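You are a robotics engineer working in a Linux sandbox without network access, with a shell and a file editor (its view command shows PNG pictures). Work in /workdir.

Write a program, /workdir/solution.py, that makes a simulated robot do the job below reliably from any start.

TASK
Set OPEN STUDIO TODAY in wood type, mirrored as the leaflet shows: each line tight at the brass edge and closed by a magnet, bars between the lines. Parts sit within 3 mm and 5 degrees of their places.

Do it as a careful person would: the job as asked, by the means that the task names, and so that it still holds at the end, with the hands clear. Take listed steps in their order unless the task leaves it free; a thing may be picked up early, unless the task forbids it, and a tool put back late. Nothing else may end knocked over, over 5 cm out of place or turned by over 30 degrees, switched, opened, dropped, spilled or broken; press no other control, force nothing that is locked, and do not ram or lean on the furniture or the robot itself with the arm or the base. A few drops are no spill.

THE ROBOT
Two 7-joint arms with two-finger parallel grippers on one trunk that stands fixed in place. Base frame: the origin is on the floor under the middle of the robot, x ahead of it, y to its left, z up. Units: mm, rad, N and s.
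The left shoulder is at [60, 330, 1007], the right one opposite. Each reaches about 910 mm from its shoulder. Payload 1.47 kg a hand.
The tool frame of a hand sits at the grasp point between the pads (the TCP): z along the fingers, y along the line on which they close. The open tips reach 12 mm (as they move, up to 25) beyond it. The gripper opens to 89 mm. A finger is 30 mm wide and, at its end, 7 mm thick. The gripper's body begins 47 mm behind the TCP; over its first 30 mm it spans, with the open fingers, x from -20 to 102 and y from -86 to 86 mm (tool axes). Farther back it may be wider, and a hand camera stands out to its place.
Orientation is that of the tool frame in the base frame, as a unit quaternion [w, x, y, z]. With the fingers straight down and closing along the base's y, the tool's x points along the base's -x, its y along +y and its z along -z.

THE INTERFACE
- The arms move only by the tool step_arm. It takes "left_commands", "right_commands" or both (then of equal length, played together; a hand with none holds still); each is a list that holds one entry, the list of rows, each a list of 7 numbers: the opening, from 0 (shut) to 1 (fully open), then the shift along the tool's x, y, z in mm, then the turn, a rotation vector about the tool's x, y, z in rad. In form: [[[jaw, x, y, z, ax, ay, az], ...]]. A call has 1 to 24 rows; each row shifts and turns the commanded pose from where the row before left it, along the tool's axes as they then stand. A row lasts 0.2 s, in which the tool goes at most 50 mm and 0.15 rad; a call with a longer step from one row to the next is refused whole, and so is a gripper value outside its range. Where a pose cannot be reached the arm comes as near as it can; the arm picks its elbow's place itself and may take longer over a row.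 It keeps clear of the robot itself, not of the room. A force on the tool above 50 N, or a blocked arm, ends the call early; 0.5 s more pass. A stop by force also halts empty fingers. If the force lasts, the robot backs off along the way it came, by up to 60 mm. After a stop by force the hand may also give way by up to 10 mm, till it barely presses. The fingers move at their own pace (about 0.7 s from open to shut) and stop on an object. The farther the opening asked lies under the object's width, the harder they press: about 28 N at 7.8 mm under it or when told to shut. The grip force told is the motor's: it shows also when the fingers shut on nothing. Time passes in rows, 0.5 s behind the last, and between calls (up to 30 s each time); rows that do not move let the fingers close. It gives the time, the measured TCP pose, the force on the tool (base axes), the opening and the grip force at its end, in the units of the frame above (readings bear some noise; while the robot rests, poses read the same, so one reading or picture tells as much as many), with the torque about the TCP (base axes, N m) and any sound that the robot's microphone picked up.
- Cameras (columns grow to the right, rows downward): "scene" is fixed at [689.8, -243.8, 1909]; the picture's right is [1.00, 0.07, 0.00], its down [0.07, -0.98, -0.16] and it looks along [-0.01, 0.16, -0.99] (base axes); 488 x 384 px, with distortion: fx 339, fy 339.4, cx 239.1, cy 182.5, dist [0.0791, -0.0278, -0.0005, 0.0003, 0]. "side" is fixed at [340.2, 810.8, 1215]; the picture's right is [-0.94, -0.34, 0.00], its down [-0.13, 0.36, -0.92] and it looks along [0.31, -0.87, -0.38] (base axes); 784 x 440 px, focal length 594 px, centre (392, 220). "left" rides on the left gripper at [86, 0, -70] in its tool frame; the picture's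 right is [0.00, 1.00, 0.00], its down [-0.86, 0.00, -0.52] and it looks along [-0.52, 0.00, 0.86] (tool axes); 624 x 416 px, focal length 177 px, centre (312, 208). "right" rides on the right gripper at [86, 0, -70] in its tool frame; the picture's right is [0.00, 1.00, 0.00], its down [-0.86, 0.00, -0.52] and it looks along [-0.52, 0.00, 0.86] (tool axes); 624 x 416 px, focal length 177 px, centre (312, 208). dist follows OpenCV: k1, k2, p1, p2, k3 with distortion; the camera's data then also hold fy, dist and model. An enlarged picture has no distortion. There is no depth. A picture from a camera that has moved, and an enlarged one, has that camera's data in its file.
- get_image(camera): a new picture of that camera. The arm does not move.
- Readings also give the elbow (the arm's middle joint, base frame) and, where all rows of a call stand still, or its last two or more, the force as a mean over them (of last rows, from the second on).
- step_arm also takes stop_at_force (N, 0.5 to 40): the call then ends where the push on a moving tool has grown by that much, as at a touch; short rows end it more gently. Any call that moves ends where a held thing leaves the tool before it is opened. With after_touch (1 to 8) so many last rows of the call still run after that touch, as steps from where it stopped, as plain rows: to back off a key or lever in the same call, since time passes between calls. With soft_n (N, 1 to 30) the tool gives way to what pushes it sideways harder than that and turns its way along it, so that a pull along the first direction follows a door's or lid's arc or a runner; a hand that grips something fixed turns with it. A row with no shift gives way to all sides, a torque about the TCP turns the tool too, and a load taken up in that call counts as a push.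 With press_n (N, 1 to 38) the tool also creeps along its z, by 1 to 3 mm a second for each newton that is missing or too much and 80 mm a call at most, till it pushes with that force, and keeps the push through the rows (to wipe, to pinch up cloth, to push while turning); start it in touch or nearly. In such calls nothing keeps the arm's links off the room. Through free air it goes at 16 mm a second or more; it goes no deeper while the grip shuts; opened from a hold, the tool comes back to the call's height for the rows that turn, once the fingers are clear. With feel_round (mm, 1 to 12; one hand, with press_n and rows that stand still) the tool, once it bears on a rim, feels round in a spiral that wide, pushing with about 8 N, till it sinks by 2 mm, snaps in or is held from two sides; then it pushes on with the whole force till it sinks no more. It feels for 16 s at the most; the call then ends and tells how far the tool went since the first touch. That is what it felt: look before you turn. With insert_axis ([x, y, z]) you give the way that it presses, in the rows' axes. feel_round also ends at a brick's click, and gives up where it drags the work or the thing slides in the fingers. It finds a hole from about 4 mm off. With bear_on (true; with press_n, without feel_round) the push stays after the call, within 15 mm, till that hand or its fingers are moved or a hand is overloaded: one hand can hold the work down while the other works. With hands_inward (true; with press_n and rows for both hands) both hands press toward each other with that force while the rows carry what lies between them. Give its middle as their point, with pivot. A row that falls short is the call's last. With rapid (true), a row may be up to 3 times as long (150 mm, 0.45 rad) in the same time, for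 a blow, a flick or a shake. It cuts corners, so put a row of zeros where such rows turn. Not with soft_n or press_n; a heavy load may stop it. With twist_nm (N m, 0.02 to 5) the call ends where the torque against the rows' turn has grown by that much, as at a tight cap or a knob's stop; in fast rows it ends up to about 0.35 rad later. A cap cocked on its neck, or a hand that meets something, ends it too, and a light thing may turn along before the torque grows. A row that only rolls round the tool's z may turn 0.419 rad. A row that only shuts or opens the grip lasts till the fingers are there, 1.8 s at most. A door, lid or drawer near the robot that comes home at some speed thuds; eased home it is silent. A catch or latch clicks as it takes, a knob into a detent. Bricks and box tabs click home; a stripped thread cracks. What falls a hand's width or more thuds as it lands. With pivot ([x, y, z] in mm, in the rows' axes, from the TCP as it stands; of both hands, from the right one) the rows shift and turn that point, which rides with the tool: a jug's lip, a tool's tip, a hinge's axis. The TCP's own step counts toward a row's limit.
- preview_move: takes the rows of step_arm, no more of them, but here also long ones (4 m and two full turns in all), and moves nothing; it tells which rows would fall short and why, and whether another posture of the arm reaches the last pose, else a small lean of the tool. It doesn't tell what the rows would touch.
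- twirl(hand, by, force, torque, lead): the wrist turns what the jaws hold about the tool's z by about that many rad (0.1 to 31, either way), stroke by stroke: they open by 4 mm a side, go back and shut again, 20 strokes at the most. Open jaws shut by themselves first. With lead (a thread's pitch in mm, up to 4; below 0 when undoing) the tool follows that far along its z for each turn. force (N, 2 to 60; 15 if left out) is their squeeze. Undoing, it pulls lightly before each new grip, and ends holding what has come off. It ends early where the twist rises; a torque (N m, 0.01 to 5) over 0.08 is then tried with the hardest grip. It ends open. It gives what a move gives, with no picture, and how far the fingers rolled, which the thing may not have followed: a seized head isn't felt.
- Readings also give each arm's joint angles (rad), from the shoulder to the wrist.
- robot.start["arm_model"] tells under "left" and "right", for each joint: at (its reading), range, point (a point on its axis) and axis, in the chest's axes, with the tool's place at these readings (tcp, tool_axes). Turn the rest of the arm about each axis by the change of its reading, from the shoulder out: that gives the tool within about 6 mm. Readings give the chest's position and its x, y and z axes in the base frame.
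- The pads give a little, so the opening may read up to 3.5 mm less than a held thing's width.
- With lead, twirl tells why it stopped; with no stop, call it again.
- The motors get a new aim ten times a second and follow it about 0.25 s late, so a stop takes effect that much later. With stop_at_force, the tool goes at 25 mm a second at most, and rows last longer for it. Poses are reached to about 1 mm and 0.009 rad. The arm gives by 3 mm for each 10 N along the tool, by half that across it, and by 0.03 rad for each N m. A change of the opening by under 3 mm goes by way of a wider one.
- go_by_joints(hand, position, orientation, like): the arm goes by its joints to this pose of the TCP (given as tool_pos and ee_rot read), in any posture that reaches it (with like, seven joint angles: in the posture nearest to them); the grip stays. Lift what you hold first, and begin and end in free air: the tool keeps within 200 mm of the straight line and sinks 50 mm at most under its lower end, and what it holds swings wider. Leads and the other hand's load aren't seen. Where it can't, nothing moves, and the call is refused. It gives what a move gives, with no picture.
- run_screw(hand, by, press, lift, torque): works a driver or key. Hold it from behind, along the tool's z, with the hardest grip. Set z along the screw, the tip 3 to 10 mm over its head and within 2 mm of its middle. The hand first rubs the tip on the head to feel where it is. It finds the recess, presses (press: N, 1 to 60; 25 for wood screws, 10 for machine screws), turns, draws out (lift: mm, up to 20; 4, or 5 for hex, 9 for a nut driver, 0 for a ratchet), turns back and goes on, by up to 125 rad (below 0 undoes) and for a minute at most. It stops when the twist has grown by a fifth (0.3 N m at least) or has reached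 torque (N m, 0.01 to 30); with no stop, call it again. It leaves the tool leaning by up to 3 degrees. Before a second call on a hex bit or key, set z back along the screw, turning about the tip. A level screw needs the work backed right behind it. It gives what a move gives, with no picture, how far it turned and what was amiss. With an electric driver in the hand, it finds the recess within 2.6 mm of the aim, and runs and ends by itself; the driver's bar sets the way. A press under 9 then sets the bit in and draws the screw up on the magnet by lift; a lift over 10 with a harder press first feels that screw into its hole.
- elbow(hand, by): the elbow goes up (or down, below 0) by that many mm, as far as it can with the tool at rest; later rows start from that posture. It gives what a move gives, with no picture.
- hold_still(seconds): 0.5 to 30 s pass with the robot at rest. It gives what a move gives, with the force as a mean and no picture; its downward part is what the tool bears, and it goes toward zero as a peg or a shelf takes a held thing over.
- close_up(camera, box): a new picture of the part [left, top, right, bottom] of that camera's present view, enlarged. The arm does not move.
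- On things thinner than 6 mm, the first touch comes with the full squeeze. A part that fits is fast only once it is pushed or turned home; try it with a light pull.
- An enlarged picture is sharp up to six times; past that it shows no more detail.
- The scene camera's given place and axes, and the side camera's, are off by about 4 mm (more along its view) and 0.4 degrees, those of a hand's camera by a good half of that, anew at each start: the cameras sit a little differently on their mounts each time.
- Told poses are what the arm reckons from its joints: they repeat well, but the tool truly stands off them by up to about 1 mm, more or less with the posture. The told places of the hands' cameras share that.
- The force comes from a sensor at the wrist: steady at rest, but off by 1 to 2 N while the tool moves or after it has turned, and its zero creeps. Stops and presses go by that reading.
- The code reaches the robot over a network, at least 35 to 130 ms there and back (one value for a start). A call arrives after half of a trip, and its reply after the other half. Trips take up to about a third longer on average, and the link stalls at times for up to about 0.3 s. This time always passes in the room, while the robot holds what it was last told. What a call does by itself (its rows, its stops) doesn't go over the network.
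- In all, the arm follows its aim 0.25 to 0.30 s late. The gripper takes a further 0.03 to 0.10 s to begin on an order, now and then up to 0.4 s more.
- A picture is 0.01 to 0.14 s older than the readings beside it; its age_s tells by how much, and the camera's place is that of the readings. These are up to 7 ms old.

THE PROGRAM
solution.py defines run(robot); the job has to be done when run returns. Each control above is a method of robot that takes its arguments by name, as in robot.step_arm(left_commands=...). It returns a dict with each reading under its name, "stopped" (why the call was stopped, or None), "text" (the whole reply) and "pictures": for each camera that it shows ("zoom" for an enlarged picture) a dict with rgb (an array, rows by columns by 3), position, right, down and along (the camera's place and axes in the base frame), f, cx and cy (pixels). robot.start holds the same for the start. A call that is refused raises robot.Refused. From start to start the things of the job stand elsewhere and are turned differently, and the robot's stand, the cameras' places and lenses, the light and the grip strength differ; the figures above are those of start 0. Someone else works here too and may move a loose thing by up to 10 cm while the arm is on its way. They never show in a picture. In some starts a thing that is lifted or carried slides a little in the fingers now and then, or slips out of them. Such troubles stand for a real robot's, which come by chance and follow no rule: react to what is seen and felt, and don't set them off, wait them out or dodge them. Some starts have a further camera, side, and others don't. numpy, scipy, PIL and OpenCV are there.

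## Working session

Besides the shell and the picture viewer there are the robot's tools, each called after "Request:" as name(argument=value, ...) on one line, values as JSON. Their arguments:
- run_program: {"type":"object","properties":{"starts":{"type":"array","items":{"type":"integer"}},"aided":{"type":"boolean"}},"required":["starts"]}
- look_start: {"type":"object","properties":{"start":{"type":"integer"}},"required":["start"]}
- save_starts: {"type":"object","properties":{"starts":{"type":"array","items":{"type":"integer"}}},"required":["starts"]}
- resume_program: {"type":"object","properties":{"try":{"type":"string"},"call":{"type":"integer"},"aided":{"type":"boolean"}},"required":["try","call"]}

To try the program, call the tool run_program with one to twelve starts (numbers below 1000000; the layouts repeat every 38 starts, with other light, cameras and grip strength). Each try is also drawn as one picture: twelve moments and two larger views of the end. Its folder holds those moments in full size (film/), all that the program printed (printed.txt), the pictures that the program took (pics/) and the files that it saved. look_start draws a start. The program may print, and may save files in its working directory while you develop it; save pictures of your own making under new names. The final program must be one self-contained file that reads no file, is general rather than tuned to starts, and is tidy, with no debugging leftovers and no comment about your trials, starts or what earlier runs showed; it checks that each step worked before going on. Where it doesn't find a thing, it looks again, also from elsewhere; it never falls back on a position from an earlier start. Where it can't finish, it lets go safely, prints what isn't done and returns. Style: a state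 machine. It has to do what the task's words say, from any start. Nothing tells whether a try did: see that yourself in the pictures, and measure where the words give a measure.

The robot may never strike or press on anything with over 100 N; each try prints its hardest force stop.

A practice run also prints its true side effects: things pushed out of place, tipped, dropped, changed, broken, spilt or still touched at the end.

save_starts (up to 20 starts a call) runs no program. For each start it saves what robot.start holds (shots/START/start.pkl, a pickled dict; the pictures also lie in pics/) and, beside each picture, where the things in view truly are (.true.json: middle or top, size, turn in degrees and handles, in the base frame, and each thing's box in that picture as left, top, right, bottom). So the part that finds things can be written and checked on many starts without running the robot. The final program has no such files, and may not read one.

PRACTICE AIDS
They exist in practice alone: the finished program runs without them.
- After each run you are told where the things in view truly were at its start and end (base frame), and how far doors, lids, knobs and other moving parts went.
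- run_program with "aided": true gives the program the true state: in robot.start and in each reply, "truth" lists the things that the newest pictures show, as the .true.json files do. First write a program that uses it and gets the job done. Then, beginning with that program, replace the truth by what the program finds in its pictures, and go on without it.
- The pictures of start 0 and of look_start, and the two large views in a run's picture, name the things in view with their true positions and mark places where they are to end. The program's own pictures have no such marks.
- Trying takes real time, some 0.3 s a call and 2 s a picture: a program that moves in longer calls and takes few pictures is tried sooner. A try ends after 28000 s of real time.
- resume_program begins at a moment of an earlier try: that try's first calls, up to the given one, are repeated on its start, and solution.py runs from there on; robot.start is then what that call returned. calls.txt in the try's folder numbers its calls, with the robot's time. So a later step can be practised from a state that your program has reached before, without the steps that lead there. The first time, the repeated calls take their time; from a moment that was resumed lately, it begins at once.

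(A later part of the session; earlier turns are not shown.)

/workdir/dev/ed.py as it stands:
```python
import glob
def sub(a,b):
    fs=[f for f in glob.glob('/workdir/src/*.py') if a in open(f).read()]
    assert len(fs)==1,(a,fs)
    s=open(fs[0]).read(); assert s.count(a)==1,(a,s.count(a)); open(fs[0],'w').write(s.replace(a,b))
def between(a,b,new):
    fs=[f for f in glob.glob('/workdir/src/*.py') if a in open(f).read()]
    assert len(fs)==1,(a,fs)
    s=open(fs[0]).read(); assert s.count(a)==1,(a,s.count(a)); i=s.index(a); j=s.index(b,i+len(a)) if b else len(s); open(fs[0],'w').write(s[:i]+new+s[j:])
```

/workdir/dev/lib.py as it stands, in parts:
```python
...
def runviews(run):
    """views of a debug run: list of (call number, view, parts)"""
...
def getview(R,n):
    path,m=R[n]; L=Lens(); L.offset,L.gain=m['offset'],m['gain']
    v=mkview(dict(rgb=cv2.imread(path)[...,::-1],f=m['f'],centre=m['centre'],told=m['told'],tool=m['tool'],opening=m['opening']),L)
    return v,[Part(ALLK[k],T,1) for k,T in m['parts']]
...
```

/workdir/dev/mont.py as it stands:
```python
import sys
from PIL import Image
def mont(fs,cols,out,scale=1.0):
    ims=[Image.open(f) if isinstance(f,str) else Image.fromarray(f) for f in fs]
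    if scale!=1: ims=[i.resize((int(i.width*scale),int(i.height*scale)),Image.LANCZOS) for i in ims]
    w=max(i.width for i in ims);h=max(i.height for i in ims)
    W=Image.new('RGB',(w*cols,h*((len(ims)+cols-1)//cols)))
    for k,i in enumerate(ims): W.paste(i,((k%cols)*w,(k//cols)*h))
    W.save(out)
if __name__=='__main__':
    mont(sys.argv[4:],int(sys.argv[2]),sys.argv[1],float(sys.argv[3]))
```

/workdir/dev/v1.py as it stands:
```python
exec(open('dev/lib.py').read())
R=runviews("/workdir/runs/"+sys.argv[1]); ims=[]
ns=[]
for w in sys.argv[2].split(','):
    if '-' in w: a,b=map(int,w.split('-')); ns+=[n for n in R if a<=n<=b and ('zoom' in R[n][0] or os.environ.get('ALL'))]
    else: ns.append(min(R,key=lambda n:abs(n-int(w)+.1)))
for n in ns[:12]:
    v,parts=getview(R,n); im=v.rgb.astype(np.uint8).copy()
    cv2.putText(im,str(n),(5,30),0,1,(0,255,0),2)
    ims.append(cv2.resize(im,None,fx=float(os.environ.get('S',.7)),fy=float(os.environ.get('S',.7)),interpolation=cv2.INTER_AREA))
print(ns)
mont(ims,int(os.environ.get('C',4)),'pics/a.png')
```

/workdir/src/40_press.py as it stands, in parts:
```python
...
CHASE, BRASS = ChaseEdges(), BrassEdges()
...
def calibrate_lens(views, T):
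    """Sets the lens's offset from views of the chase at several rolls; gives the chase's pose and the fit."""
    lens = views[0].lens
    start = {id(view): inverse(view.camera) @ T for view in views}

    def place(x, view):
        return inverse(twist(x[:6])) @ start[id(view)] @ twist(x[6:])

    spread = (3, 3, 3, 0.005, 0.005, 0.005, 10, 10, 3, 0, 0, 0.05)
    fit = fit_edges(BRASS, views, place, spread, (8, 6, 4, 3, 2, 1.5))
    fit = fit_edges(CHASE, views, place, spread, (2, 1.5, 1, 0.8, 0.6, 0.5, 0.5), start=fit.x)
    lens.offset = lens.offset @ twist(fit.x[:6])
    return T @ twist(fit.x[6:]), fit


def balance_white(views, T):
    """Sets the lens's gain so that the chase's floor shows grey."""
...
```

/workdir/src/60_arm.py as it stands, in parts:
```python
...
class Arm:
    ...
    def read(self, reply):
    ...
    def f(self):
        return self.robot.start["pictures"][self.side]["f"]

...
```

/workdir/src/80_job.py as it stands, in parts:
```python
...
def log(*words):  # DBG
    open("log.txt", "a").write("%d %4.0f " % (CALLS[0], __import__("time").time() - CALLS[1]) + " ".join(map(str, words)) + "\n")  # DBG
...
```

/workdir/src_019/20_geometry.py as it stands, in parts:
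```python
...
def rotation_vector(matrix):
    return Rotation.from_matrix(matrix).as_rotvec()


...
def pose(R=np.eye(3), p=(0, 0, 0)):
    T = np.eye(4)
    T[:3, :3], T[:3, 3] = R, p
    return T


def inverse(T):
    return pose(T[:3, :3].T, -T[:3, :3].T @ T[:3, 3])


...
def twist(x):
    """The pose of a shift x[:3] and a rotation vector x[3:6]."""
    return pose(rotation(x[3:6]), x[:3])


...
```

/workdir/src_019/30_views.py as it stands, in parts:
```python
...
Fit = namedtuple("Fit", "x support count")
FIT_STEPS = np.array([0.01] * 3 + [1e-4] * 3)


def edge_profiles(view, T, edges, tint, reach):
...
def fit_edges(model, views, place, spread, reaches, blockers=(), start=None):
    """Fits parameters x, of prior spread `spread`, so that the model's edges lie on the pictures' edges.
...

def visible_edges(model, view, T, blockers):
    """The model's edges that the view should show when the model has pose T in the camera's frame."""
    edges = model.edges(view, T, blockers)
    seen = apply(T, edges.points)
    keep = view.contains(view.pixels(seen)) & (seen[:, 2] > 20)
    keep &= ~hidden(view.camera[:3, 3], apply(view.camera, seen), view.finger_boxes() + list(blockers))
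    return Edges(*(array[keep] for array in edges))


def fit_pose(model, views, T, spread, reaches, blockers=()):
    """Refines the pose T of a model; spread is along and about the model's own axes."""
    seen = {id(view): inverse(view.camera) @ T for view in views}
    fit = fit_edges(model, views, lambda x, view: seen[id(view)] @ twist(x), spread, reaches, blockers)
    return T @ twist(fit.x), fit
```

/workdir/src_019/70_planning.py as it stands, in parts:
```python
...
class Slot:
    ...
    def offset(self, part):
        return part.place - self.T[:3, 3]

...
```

```bash
cd /workdir && for s in 23 6 14 5 26; do grep "lens\|touch" runs/020_start$s/log.txt | sed 's/  */ /g'; done; grep -h "lens" runs/01[5789]*/log.txt | grep -o "\] 0\.[0-9]* \[" | tr -d '][' | sort | tr -d '\n'; grep -h "touch" runs/01[5789]*/log.txt | awk '{print $5}' | sort -n | tr '\n' ' '; S=0.5 C=5 python dev/v1.py 020_start23 13-44
```

```text
22 73 lens right [ 3.3 -1.8 -0.9] [-2.1 -2.6 2.5] [-1.1 2.6 -2.2] 0.8 [1. 0.99 1.01]
25 83 touch True 2.62 [-0.1 -0.1 0.4] 29.6
39 127 lens left [0.4 4.1 3.2] [ 8.6 -2.2 -8.1] [1.1 1.9 2.5] 0.51 [1.04 0.99 0.97]
42 138 touch True 0.18 [0. 0. 0.2] 29.6
21 73 lens right [-0.4 2.5 1.2] [ 1. -1.9 2.2] [ 2.4 -1.4 0.8] 0.81 [1.03 0.98 0.99]
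24 83 touch True -0.39 [ 0.2 -0.2 0.2] 29.4
38 121 lens left [-2.3 -3.3 1. ] [-2.4 0.6 -1.3] [ 1.6 -2.5 -6.2] 0.88 [0.99 0.97 1.04]
41 130 touch True 6.36 [0.2 0.5 0.6] 29.4
21 77 lens right [ 4.3 -0.5 -2.6] [-5.6 -6.2 6.1] [0.4 2.9 1.3] 0.73 [1.06 0.98 0.97]
24 89 touch True -0.84 [-0.2 -0. 0.3] 29.7
38 130 lens left [0.1 5.2 6.7] [ 0.1 0.8 -4.5] [1.2 4.1 4.3] 0.84 [1.02 0.97 1.01]
41 142 touch True -4.04 [0.1 0.1 0.5] 29.7
22 76 lens right [ 0.1 -2.3 1.7] [-0. -8.9 7.6] [-0.3 -2.2 2.4] 0.66 [0.97 0.99 1.04]
25 86 touch True -1.9 [0.4 0.2 0.6] 29.5
39 126 lens left [ 0.4 0.2 -0.6] [-2.4 -1.9 7.1] [-0.5 -0.9 1.9] 0.67 [1. 0.98 1.02]
42 136 touch True -1.57 [-0.5 0.7 0.9] 29.5
21 80 lens right [0.1 0.3 2.5] [-0.9 -6. -0.6] [ 2.8 -2.2 -1.4] 0.85 [1.07 0.99 0.95]
24 91 touch True 2.34 [0.2 0.1 0.3] 29.4
38 129 lens left [ 0.5 0.9 -0.4] [ 3.8 3.8 -5.2] [ 3.5 -0.5 -0. ] 0.67 [1.01 0.99 0.99]
41 140 touch True 0.79 [-0.3 -0.4 0.7] 30.4
 0.63  0.67  0.71  0.71  0.71  0.73  0.73  0.74  0.74  0.74  0.75  0.75  0.75  0.75  0.76  0.76  0.76  0.77  0.77  0.77  0.77  0.77  0.77  0.78  0.78  0.78  0.78  0.78  0.78  0.78  0.79  0.79  0.79  0.79  0.8  0.8  0.81  0.81  0.81  0.81  0.81  0.82  0.83  0.83  0.84  0.84  0.84  0.84  0.85  0.85  0.85  0.85  0.86  0.88  0.88  0.88 -4.18 -4.0 -3.87 -3.22 -2.75 -2.74 -2.14 -1.97 -1.86 -1.78 -1.74 -1.73 -1.61 -1.24 -1.11 -1.08 -1.06 -1.03 -1.02 -1.01 -1.01 -0.93 -0.91 -0.83 -0.47 -0.39 -0.21 -0.13 -0.11 -0.08 -0.07 -0.04 -0.0 0.06 0.06 0.21 0.26 0.39 0.55 0.58 0.6 0.63 0.68 0.88 0.9 1.11 1.17 1.21 1.31 1.32 1.63 1.75 2.12 2.31 2.42 2.76 [14, 16, 18, 20, 22, 31, 33, 35, 37, 39]
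```

View /workdir/pics/a.png

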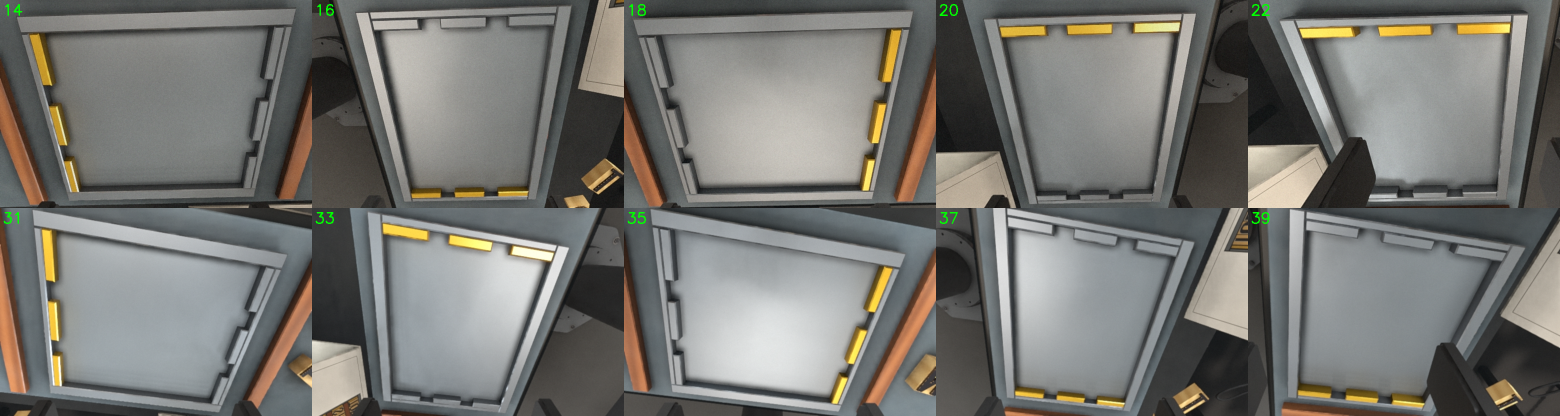

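```bash
cd /workdir && cat > dev/t12.py <<'E'
exec(open('dev/lib.py').read())
import time
def sets():
    for d in sorted(glob.glob('runs/020_*')+glob.glob('runs/019_*')):
        R=runviews('/workdir/'+d)
        for l in open(d+'/log.txt'):
            if ' lens ' in l:
                n=int(l.split()[0]); ns=[k for k in R if k<=n][-5:]
                def mk(ns=ns,R=R):
                    V=[getview(R,k)[0] for k in ns]
                    for v in V: v.lens=V[0].lens
                    balance_white(V,np.eye(4)); return V
                yield d[5:]+' '+l.split()[3],mk
if __name__=='__main__':
  for name,mk in sets():
    V=mk(); t=time.time(); T,f=calibrate_lens(V,np.eye(4)); s=[f.support]; t=time.time()-t
    o=V[0].lens.offset.copy()
    T2,f2=calibrate_lens(V,T)
    print(name,round(f.support,2),round(f2.support,2),f.x[:3].round(1),(f.x[3:6]*1e3).round(1),f2.x[:3].round(1),(f2.x[3:6]*1e3).round(1),f2.x[6:9].round(1),round(t,1))
E
python dev/t12.py | sed 's/  */ /g'
```

```text
019_start12 right 0.75 0.75 [-0.6 1.8 1.5] [ 3.9 -1. 1.3] [ 0. 0.1 -0.1] [ 0.1 -0.2 0.1] [-0. -0. 0.1] 0.4
019_start12 left 0.81 0.81 [-1. -2.2 1.7] [3.4 5.3 2.2] [-0.1 -0.1 0.2] [ 0.1 0.3 -0.2] [-0. 0. -0.3] 0.2
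019_start15 right 0.73 0.77 [ 0.7 -0.8 -0.5] [ 2.3 -6.5 6. ] [ 0.5 0.1 -0.4] [-1. -2.3 2.7] [-0. 0.2 0.7] 0.3
019_start15 left 0.77 0.77 [-1.4 -0.2 0. ] [ 6.9 4.1 -0.6] [-0. -0.4 0.7] [ 0.1 0.1 -0.1] [ 0. 0. -0.8] 0.5
019_start21 right 0.78 0.78 [-1. 1.7 2.5] [ 3.2 -4.6 -0.1] [ 0. -0.2 0.3] [ 0. -0.2 0.1] [-0. -0. -0.4] 0.5
019_start21 left 0.83 0.83 [ 2.5 -0.6 3.3] [ 3.9 -2.6 1.6] [-0. -0.6 1. ] [-0. 0. 0.] [-0. 0. -1.2] 0.2
019_start25 right 0.77 0.77 [ 0.2 -0.4 -2.3] [-2.4 2.3 5.8] [-0. 0.4 -0.7] [0. 0. 0.3] [0. 0. 0.8] 0.3
019_start25 left 0.8 0.8 [-2. -0.9 1.9] [-2.7 1.9 2.1] [ 0.1 -0.1 0.2] [-0. -0.2 0.2] [-0. -0. -0.3] 0.3
019_start28 right 0.88 0.88 [-2. -0.4 3.5] [ 1. 2.9 -3.9] [-0. -1.3 2.1] [ 0. 0.1 -0.2] [-0. -0. -2.5] 0.2
019_start28 left 0.85 0.85 [-1. 0.2 -0.7] [1.4 0.4 0.7] [ 0. -0.2 0.3] [-0. -0.1 0.1] [ 0. 0. -0.3] 0.3
019_start29 right 0.76 0.77 [-0.9 -1.6 -1.9] [-2.6 -1.9 3.9] [-0. -0.1 0. ] [-0.1 0.1 0.3] [-0. -0. -0.1] 0.2
019_start29 left 0.74 0.74 [ 0.2 -0.5 1.7] [ 0.5 -2.8 2.7] [ 0. -0.6 1. ] [ 0. -0.1 0.1] [-0. -0. -1.2] 0.3
019_start3 right 0.78 0.78 [-0.1 -1.8 1.4] [ 0.5 -3. 3.6] [ 0.1 -0.8 1.4] [-0. -0.3 0.2] [ 0. -0. -1.6] 0.5
019_start3 left 0.88 0.88 [-1.8 0.5 -1.1] [-1.6 1.7 -1.3] [-0. 0.1 -0.1] [ 0. 0. -0.] [0. 0. 0.2] 0.3
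019_start33 right 0.71 0.71 [-0.2 -0.2 6.2] [ 0.6 -4.2 7.6] [ 0. -0.5 0.8] [-0.1 -0.2 0.3] [ 0. -0. -0.9] 0.4
019_start33 left 0.78 0.79 [ 1.2 -1.2 0. ] [-4.5 2.4 -2.9] [-0. -0.1 0.1] [-0. 0.2 -0.3] [ 0. 0. -0.2] 0.4
019_start4 right 0.83 0.83 [ 0.6 -0. 0.6] [-0.2 -1.4 -1.3] [-0. 0.4 -0.7] [-0. 0. -0.] [-0. 0. 0.8] 0.5
019_start4 left 0.85 0.86 [ 2.4 -2.6 -1.8] [-3.6 -1.2 1.2] [-0. -0. -0.] [-0.1 0. -0. ] [0. 0. 0.] 0.5
020_start13 right 0.8 0.8 [-0. 1.5 0.1] [-0.1 5.9 -0.9] [-0.1 0.3 -0.5] [ 0.1 0.2 -0.1] [-0. 0. 0.6] 0.3
020_start13 left 0.79 0.79 [-1.3 1. 1.6] [ 3.9 -2. 0.4] [ 0. 0.6 -1.1] [ 0. -0. 0.1] [ 0. -0. 1.2] 0.3
020_start14 right 0.73 0.73 [ 4.3 -0.5 -2.6] [-5.6 -6.2 6.1] [ 0.1 0.7 -1.3] [-0.1 -0.4 0.7] [ 0. -0. 1.5] 0.2
020_start14 left 0.84 0.84 [0.1 5.2 6.7] [ 0.1 0.8 -4.5] [ 0. 0.2 -0.3] [ 0.1 -0. 0. ] [-0. 0. 0.3] 0.5
020_start17 right 0.8 0.8 [ 1.6 -3.4 2.7] [-1.2 -3.2 3.1] [ 0.1 -0.6 0.9] [-0.1 -0.4 0.5] [ 0. 0. -1.] 0.4
020_start17 left 0.74 0.74 [-0.8 3.5 3.5] [ 2.5 -0.5 0.7] [-0. 0.3 -0.6] [-0.1 -0. 0.2] [-0. -0. 0.7] 0.3
020_start18 right 0.78 0.78 [0.8 0.1 0.2] [-0.5 -0.3 -3.8] [-0. -0.5 0.8] [ 0. 0.1 -0.1] [ 0. 0. -1.] 0.2
020_start18 left 0.9 0.9 [1.1 0.2 0.7] [-1.7 1.6 -0.6] [-0. 0.5 -0.9] [ 0. 0.1 -0.1] [ 0. -0. 1.] 0.2
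020_start19 right 0.77 0.77 [ 0.4 -1.5 2.1] [1.1 0.5 0.4] [-0. -1. 1.6] [0.1 0. 0. ] [-0. 0. -1.9] 0.2
020_start19 left 0.81 0.82 [-0.2 2.2 -0.1] [ 1.1 -4.1 5.4] [ 0. 0.3 -0.5] [ 0. -0. 0.1] [-0. -0. 0.6] 0.2
020_start22 right 0.84 0.84 [-2.4 3.4 -2.3] [ 2.9 -2. -0.5] [ 0. 1.9 -3.2] [-0.1 -0.1 -0. ] [-0. 0. 3.8] 0.3
020_start22 left 0.83 0.83 [1.7 3.1 2.9] [ 2. -1.2 -6. ] [ 0. -0. 0.1] [ 0. -0. -0.1] [-0. 0. -0.1] 0.4
020_start23 right 0.8 0.8 [ 3.3 -1.8 -0.9] [-2.1 -2.6 2.5] [ 0.1 -0.7 1. ] [-0.1 -0.4 0.2] [ 0. -0. -1.2] 0.2
020_start23 left 0.51 0.52 [0.4 4.1 3.2] [ 8.6 -2.2 -8.1] [ 0.5 -0.9 0.2] [-1.3 -1. -3.7] [ 0.3 -0.1 -0.8] 0.2
020_start26 right 0.85 0.85 [0.1 0.3 2.5] [-0.9 -6. -0.6] [ 0.1 -0.8 1.3] [-0.1 -0.5 0.4] [ 0. -0. -1.5] 0.2
020_start26 left 0.67 0.66 [ 0.5 0.9 -0.4] [ 3.8 3.8 -5.2] [-0.1 0.6 -0.7] [0.6 0.3 0.2] [-0. -0.1 0.8] 0.2
020_start32 right 0.68 0.69 [ 2.5 -2. 0.3] [-2.4 -3.3 5.4] [-0.1 -0.1 -0. ] [-0.4 0.2 0.4] [-0. -0. -0.] 0.3
020_start32 left 0.82 0.81 [-2.1 -1.2 -1.9] [-0.7 2.6 -4.8] [-0.1 -0.3 0.4] [-0.2 0.4 -0.3] [ 0. 0. -0.5] 0.2
020_start34 right 0.78 0.79 [0.5 1.1 2.8] [-3.2 1.2 1. ] [ 0. 0.3 -0.5] [-0. -0.1 0.2] [-0. 0. 0.6] 0.5
020_start34 left 0.84 0.85 [-0.5 1.8 3.1] [-0.2 -2.5 -6.2] [-0. -0.1 0.2] [ 0. 0. -0.1] [ 0. 0. -0.2] 0.4
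020_start5 right 0.66 0.66 [ 0.1 -2.3 1.7] [-0. -8.9 7.6] [ 0.1 -0.1 0.1] [-0.1 -0.5 0.4] [ 0. -0. -0.1] 0.4
020_start5 left 0.67 0.67 [ 0.4 0.2 -0.6] [-2.4 -1.9 7.1] [ 0. 0.7 -1.2] [-0.1 -0.2 0.4] [-0. -0. 1.4] 0.5
020_start6 right 0.81 0.81 [-0.4 2.5 1.2] [ 1. -1.9 2.2] [ 0.1 0.3 -0.5] [-0. -0.3 0.2] [-0. 0. 0.5] 0.4
020_start6 left 0.88 0.88 [-2.3 -3.3 1. ] [-2.4 0.6 -1.3] [-0.1 -1.9 3.1] [-0. 0.4 -0.4] [ 0. 0. -3.6] 0.5
```

```bash
cd /workdir && cat > dev/t13.py <<'E'
exec(open('dev/t12.py').read().split("if __name__")[0])
for name,mk in sets():
    if name not in ('020_start23 left','020_start5 right','020_start5 left','020_start26 left','020_start18 left','020_start32 right'): continue
    V=mk(); T,f=calibrate_lens(V,np.eye(4)); print(name,round(f.support,2))
    for v in V:
        best=max((fit_pose(CHASE,[v],T@pose(p=s*Y),(2,2,2,.01,.01,.01),(1.5,1,.7,.5,.5)) for s in (0,-2,2)),key=lambda f:f[1].support)
        D=inverse(T)@best[0]; print('   ',D[:3,3].round(2),(rotation_vector(D[:3,:3])*1e3).round(1),round(best[1].support,2))
E
python dev/t13.py | sed 's/  */ /g'; grep "left" runs/020_start23/steps.txt | sed -n 4,12p | cut -c1-150
```

```text
020_start18 left 0.9
 [-0.05 -0.09 0.04] [2.8 0.1 0.2] 0.92
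 [0.07 0.05 0.35] [ 2.3 2.5 -0.3] 0.85
 [ 0.04 -0.13 0.08] [1.4 0.8 0.5] 0.98
 [ 0.06 -0.13 0.02] [ 1.2 0. -0. ] 0.88
 [-0.1 0.09 -0.17] [ 0.9 -0.5 -0.5] 0.9
020_start23 left 0.51
 [0.08 0.41 0.09] [-11.8 -7.3 -1.2] 0.61
 [-0.4 0.93 1.72] [-13.6 -9.3 0.4] 0.74
 [0.49 1.71 0.15] [-9.2 4.1 9. ] 0.66
 [-0.28 0.9 1.29] [ 3.3 -4.9 -0.1] 0.68
 [-0.16 1.84 -0.12] [ 6.2 -2.8 1.6] 0.71
020_start26 left 0.67
 [ 0.02 -0.13 0.14] [ 4.3 -3.1 0. ] 0.75
 [ 0.05 -0.04 0.15] [ 0.1 0.7 -0.6] 0.7
 [ 0.04 -0.2 0.28] [ 0. -2.9 0.1] 0.71
 [-0.02 -0.03 -0.14] [ 1.3 -5.8 0.3] 0.64
 [-0.19 0.17 -0.35] [ 3.4 -2.7 0.5] 0.63
020_start32 right 0.68
 [-0.5 -0.04 0.34] [ 1.9 -5.5 -0.1] 0.73
 [-0.05 0.08 -0. ] [-2.2 -2.8 1.8] 0.68
 [0.51 0.22 0.03] [-4.6 5.7 2.3] 0.69
 [0.02 0.09 0.33] [ 0.5 -1.2 -0.6] 0.74
 [-0.09 0.1 -0.2 ] [ 0. -2.3 0.1] 0.69
020_start5 right 0.66
 [-0.48 0.11 0.08] [-1.1 -4.6 0.2] 0.73
 [-0.1 -0.11 0.35] [-1. -0.8 0. ] 0.61
 [ 0.06 -0.03 0.1 ] [ 2.5 -1.5 -0.5] 0.68
 [0.12 0.1 0.23] [ 0.7 0.7 -0.2] 0.7
 [-0.16 -0.04 -0.37] [-1.9 0.6 3.8] 0.66
020_start5 left 0.67
 [0.03 0.07 0. ] [-1.7 -1.3 -0.3] 0.71
 [-0.02 -0.23 0.42] [-3.8 0.5 -0.4] 0.66
 [0.08 0.11 0.17] [ 1. -2.7 -1.7] 0.68
 [ 0. -0.08 0.45] [ 1.4 -1.7 0.3] 0.63
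 [-0.16 0.28 0.16] [0.3 1.1 1.2] 0.63
7 left [ 350.   500.6 1036.9] [-2.424, 0.899, 2.295, 2.25, -0.623, 1.581, 1.318] [ 2.6 -0.8 -1.6] 88.8 | 
29 left [475.3 176.6 948.6] [-1.082, 0.979, 1.831, 2.093, -0.932, 1.477, -0.696] [ 2.3  0.  -1.1] 88.8 | left joints allow a turn about the tool's z o
30 left [526.3  41.5 911.3] [-0.501, 1.131, 1.611, 1.716, -1.124, 1.545, -1.777] [-0.2 -0.1  0.4] 88.8 | left joints allow a turn about the tool's z o
32 left [528.   42.1 911.6] [-0.496, 0.963, 1.482, 1.723, -0.974, 1.415, -0.281] [ 2.5 -0.5 -1.4] 88.8 | left joints allow a turn about the tool's z o
34 left [527.8  42.  911.4] [-0.449, 0.73, 1.281, 1.756, -0.742, 1.239, 1.178] [ 3.3 -0.2 -2.1] 88.8 | left joints allow a turn about the tool's z of:
36 left [528.   42.5 911.7] [-0.309, 0.531, 1.03, 1.778, -0.508, 1.124, 2.604] [ 1.9 -0.5 -1.4] 88.8 | left joints allow a turn about the tool's z of:
38 left [488.5  91.6 871.6] [-0.522, 0.384, 1.098, 2.087, -0.433, 0.922, 2.539] [ 2.  -0.2 -1.3] 88.8 | left joints allow a turn about the tool's z of
40 left [478.7  99.  811.4] [-0.656, 0.719, 1.248, 2.14, -0.871, 0.946, 1.107] [ 2.8 -0.4 -2.2] 29.6 | left joints allow a turn about the tool's z of:
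41 left [479.1  99.  801.5] [-0.635, 0.73, 1.218, 2.14, -0.888, 0.929, 1.115] [ 0.2 -0.2  0.4] 29.6 | left joints allow a turn about the tool's z of: 
```

```bash
cd /workdir && cat > dev/t13.py <<'E'
exec(open('dev/t12.py').read().split("if __name__")[0])
rng=np.random.default_rng(0)
for name,mk in sets():
    if name not in ('020_start23 left','020_start5 right','020_start5 left','020_start26 left','020_start32 right','019_start15 right'): continue
    V=mk(); T=np.eye(4)
    start = {id(view): inverse(view.camera) @ T for view in V}
    def place(x, view): return inverse(twist(x[:6])) @ start[id(view)] @ twist(x[6:])
    spread = (3, 3, 3, 0.005, 0.005, 0.005, 10, 10, 3, 0, 0, 0.05)
    f0 = fit_edges(BRASS, V, place, spread, (8, 6, 4, 3, 2, 1.5)); print(name,round(f0.support,2),f0.x[[0,1,2,6,7,8]].round(1),(f0.x[[3,4,5,11]]*1e3).round(1))
    for dy,dz,rs in product((0,2,-2),(0,),((2, 1.5, 1, 0.8, 0.6, 0.5, 0.5),(4,3,3,2,2,1.5,1.5,1,1,.8,.6,.5,.5))):
        x=f0.x.copy(); x[7]+=dy; x[8]+=dz
        f=fit_edges(CHASE,V,place,spread,rs,start=x); print('   ',dy,dz,len(rs),round(f.support,2),f.x[[0,1,2,6,7,8]].round(1),(f.x[[3,4,5,11]]*1e3).round(1))
E
python dev/t13.py | sed 's/  */ /g'
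```

```text
019_start15 right 0.78 [-0.9 -0.7 -1.8 -0.1 -0.9 -1.1] [ 4.8 0.9 -1.6 0.1]
 0 0 7 0.73 [ 0.7 -0.8 -0.5 -0.1 0.1 1.3] [ 2.3 -6.5 6. -9.3]
 0 0 13 0.77 [ 1.3 -1. -0.2 -0.2 0.3 1.2] [ 1.8 -9.6 9.8 -14.2]
 2 0 7 0.77 [ 1.3 -1. -0.2 -0.2 0.3 1.2] [ 1.6 -9.5 9.6 -14.1]
 2 0 13 0.77 [ 1.3 -1. -0.2 -0.2 0.3 1.2] [ 1.9 -9.6 9.8 -14.3]
 -2 0 7 0.56 [-5. 0.1 -0.5 -0.1 -1.1 -1. ] [ 8.7 15.6 -7.3 11.4]
 -2 0 13 0.77 [ 1.3 -1. -0.2 -0.2 0.3 1.1] [ 1.8 -9.6 9.8 -14.3]
020_start23 left 0.72 [-0.1 1.5 2.2 0.9 1.6 1. ] [-0.1 -2.4 -0.6 1.1]
 0 0 7 0.51 [0.4 4.1 3.2 1.1 1.9 2.5] [ 8.6 -2.2 -8.1 6.3]
 0 0 13 0.61 [2.2 2.6 4.6 1. 2.8 2.6] [ 2.5 -12. 3.1 -7.1]
 2 0 7 0.56 [0.7 2.1 5.1 0.9 3.4 0.5] [ 3.9 -4.8 -7.2 6.3]
 2 0 13 0.6 [2.2 2.6 4.5 1. 2.8 2.8] [ 2. -12.3 3.5 -7.6]
 -2 0 7 0.48 [ 1.3 -1.9 2.3 1.1 1.3 2.1] [-13.3 -7. -2.7 -0.1]
 -2 0 13 0.6 [2.3 2.6 4.5 1. 2.8 2.8] [ 2.1 -12.3 3.3 -7.5]
020_start26 left 0.7 [ 1.5 0.9 -1.7 3.5 -1.8 -1.9] [ 4.4 -1. -3.3 3.5]
 0 0 7 0.67 [ 0.5 0.9 -0.4 3.5 -0.5 -0. ] [ 3.8 3.8 -5.2 7. ]
 0 0 13 0.65 [ 0.5 0.8 -0.3 3.5 -0.5 -0.2] [ 3.6 3.7 -5.2 6.9]
 2 0 7 0.66 [ 0.5 0.8 -0.3 3.5 -0.5 -0.1] [ 3.6 3.7 -5.3 7. ]
 2 0 13 0.66 [ 0.5 0.8 -0.3 3.5 -0.5 -0.1] [ 3.6 3.8 -5.3 7.1]
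 -2 0 7 0.47 [ 1.6 -2.1 -1.3 3.6 -2.2 -0.3] [-8.7 -0.2 -7.5 8.4]
 -2 0 13 0.66 [ 0.5 0.8 -0.3 3.5 -0.5 -0.2] [ 3.7 3.7 -5.3 7. ]
020_start32 right 0.8 [ 1.6 -2.1 -1.1 -0.4 0.9 0.1] [-1.9 1.5 1. 3.1]
 0 0 7 0.68 [ 2.5 -2. 0.3 -0.3 1.7 1.8] [-2.4 -3.3 5.4 -5.4]
 0 0 13 0.68 [ 2.8 -1.7 0.1 -0.3 1.7 2.1] [-1.7 -4.6 5.6 -5.8]
 2 0 7 0.68 [ 2.5 -2.2 0.3 -0.3 1.7 1.7] [-2.7 -3.5 5.8 -5.8]
 2 0 13 0.69 [ 2.9 -1.7 0. -0.3 1.6 2.1] [-1.8 -4.7 5.8 -6. ]
 -2 0 7 0.54 [-0.1 -1.3 -0.2 -0.6 0.6 0.7] [ 1.3 10.3 -12.3 15.6]
 -2 0 13 0.69 [ 2.8 -1.7 0. -0.3 1.7 2.1] [-1.8 -4.5 5.7 -5.9]
020_start5 right 0.67 [-1.2 -1.7 0.3 -0.5 -2.7 1.2] [ 2. -2. -1.3 5.1]
 0 0 7 0.66 [ 0.1 -2.3 1.7 -0.3 -2.2 2.4] [-0. -8.9 7.6 -8.6]
 0 0 13 0.66 [ 0.1 -2.3 1.8 -0.3 -2.2 2.3] [ 0.1 -9. 7.5 -8.6]
 2 0 7 0.54 [-1.1 -2. 1.1 -0.2 -1.7 2.3] [ 0.5 -3.3 0.2 0.8]
 2 0 13 0.66 [ 0.1 -2.3 1.7 -0.3 -2.2 2.4] [-0. -9. 7.6 -8.7]
 -2 0 7 0.49 [-1.6 -1.2 1.2 -0.2 -3.2 1.4] [ 4.4 0.6 -12.2 12.8]
 -2 0 13 0.66 [ 0.1 -2.3 1.8 -0.3 -2.2 2.3] [ 0. -9.1 7.7 -8.8]
020_start5 left 0.73 [-0.3 0.6 -0.9 -0.6 -1.8 -1. ] [3.1 1.5 3.3 6.9]
 0 0 7 0.67 [ 0.4 0.2 -0.6 -0.5 -0.9 1.9] [-2.4 -1.9 7.1 -1.2]
 0 0 13 0.67 [ 0.5 0.2 -0.5 -0.5 -0.9 1.9] [-2.5 -1.7 6.1 -0.4]
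 2 0 7 0.67 [ 0.5 0.1 -0.5 -0.6 -0.9 1.8] [-2.5 -2. 6.4 -0.8]
 2 0 13 0.67 [ 0.5 0.2 -0.6 -0.5 -0.9 1.9] [-2.5 -1.7 6.2 -0.5]
 -2 0 7 0.49 [-2.5 -1.2 -1.2 -0.5 -2.4 -0.4] [ -4.2 12.3 -13.9 23.2]
 -2 0 13 0.67 [ 0.5 0.2 -0.6 -0.5 -0.9 2. ] [-2.4 -1.8 6.1 -0.4]
```

```bash
cd /workdir && python - <<'E'
exec(open('dev/ed.py').read())
sub('''def visible_edges(model''','''def fit_across(model, views, place, spread, reaches, blockers=(), start=None):
    """As fit_edges, allowing for the hand to have stood a little off its readings at each view."""
    n = len(spread)

    def loosened(x, view):
        return twist(x[n:].reshape(-1, 6)[views.index(view)]) @ place(x[:n], view)

    start = np.r_[np.zeros(n) if start is None else start, np.zeros(6 * len(views))]
    fit = fit_edges(model, views, loosened, np.r_[spread, np.tile(READING_SPREAD, len(views))], reaches, blockers, start)
    return fit._replace(x=fit.x[:n])


def visible_edges(model''')
sub("FIT_STEPS = np.array([0.01] * 3 + [1e-4] * 3)\n","FIT_STEPS = np.array([0.01] * 3 + [1e-4] * 3)\nREADING_SPREAD = np.array([0.15] * 3 + [5e-4] * 3)\n")
sub('''    fit = fit_edges(CHASE, views, place, spread, (2, 1.5, 1, 0.8, 0.6, 0.5, 0.5), start=fit.x)
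''','''    fit = fit_edges(CHASE, views, place, spread, (4, 3, 3, 2, 2, 1.5, 1.5, 1, 1), start=fit.x)
    fit = fit_across(CHASE, views, place, spread, (1, 1, 0.8, 0.6, 0.5, 0.5), start=fit.x)
''')
E
python dev/t12.py | sed 's/  */ /g' | cut -c1-75 | awk 'NR%2==1 || /23|26|_start5|32/'
```

```text
019_start12 right 0.75 0.75 [-0.7 1.7 1.8] [ 4.1 -0.5 0.5] [ 0. -0. 0.] [ 0
019_start15 right 0.82 0.82 [-0.7 -0.9 0.1] [2.4 0.2 1.1] [ 0. 0. -0.1] [ 0
019_start21 right 0.78 0.78 [-1. 1.8 2.3] [ 2.9 -4.3 -1.4] [0. 0. 0.1] [ 0.
019_start25 right 0.77 0.78 [ 0.1 -0.7 -1.5] [-1.8 3. 2.9] [ 0. 0.1 -0.1] [
019_start28 right 0.87 0.87 [-1.6 1. 1.2] [ 0.9 1.3 -2.6] [-0.1 -0. 0. ] [ 
019_start29 right 0.79 0.79 [-1.1 -1.3 -1.8] [-1.3 -1.1 3.5] [ 0.1 0. -0. ]
019_start3 right 0.8 0.8 [-0.1 -0.9 0.1] [ 0.8 -2.5 2.7] [ 0.1 -0. 0.1] [ 0
019_start33 right 0.72 0.72 [-0.6 0.3 5.7] [ 1.8 -2. 3.1] [ 0.1 -0.1 0.2] [
019_start4 right 0.83 0.83 [ 0.7 -0.3 1.4] [ 0.4 -1.7 -0.2] [ 0. 0. -0.] [-
020_start13 right 0.8 0.8 [-0. 1.4 0.8] [ 1. 6. -1.5] [-0.2 0. -0. ] [ 0.2 
020_start14 right 0.75 0.75 [ 3. -0.7 -1.1] [-3.1 -0.5 1.1] [ 0.1 0.1 -0.1]
020_start17 right 0.8 0.8 [ 1.2 -2.4 2.1] [ 1.1 -0.7 -1.5] [-0. -0. 0.1] [-
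020_start18 right 0.78 0.78 [ 0.9 0.4 -0.6] [-1.1 -0.9 -2.5] [ 0. -0.1 0. ]
020_start19 right 0.78 0.78 [ 0.2 -0.8 0.6] [ 0.6 1.4 -1.6] [-0.1 -0.1 0.1]
020_start22 right 0.84 0.84 [-2.1 1.4 0.9] [ 2.6 -2.9 -2.6] [-0.1 0.1 -0.2]
020_start23 right 0.83 0.83 [ 2.8 -0.8 -1.7] [-0.5 0.1 -1.1] [-0. -0. 0.] [
020_start23 left 0.67 0.67 [0.6 2.2 4.4] [ 1.8 -4.5 -0.8] [ 0.1 -0. 0.1] [ 
020_start26 right 0.86 0.86 [0. 1.4 1.3] [ 0.1 -5.1 -3. ] [ 0. -0. 0.1] [-0
020_start26 left 0.68 0.68 [ 1. 0.4 -0.1] [ 2.4 1.3 -4. ] [-0.1 0. 0. ] [ 0
020_start32 right 0.7 0.7 [ 2.5 -1.6 0.7] [-0.1 -2.3 1.8] [ 0.2 0. -0. ] [ 
020_start32 left 0.87 0.87 [-1.3 -0.8 -2.5] [-0.8 -1.7 -0.7] [-0. 0. -0.1] 
020_start34 right 0.8 0.8 [-0.2 1.7 3.5] [ 0.1 4.4 -1.2] [-0.1 0. -0. ] [ 0
020_start5 right 0.68 0.68 [-0.9 -1.8 1.8] [ 1.4 -3.6 0.4] [ 0.1 0. -0. ] [
020_start5 left 0.66 0.67 [ 0.2 -0.5 0.4] [-3.3 -0.6 5.1] [ 0.2 0.1 -0.1] [
020_start6 right 0.81 0.8 [-0.2 2.2 1.6] [ 1.1 -2.2 0.1] [0.1 0. 0. ] [ 0. 
```

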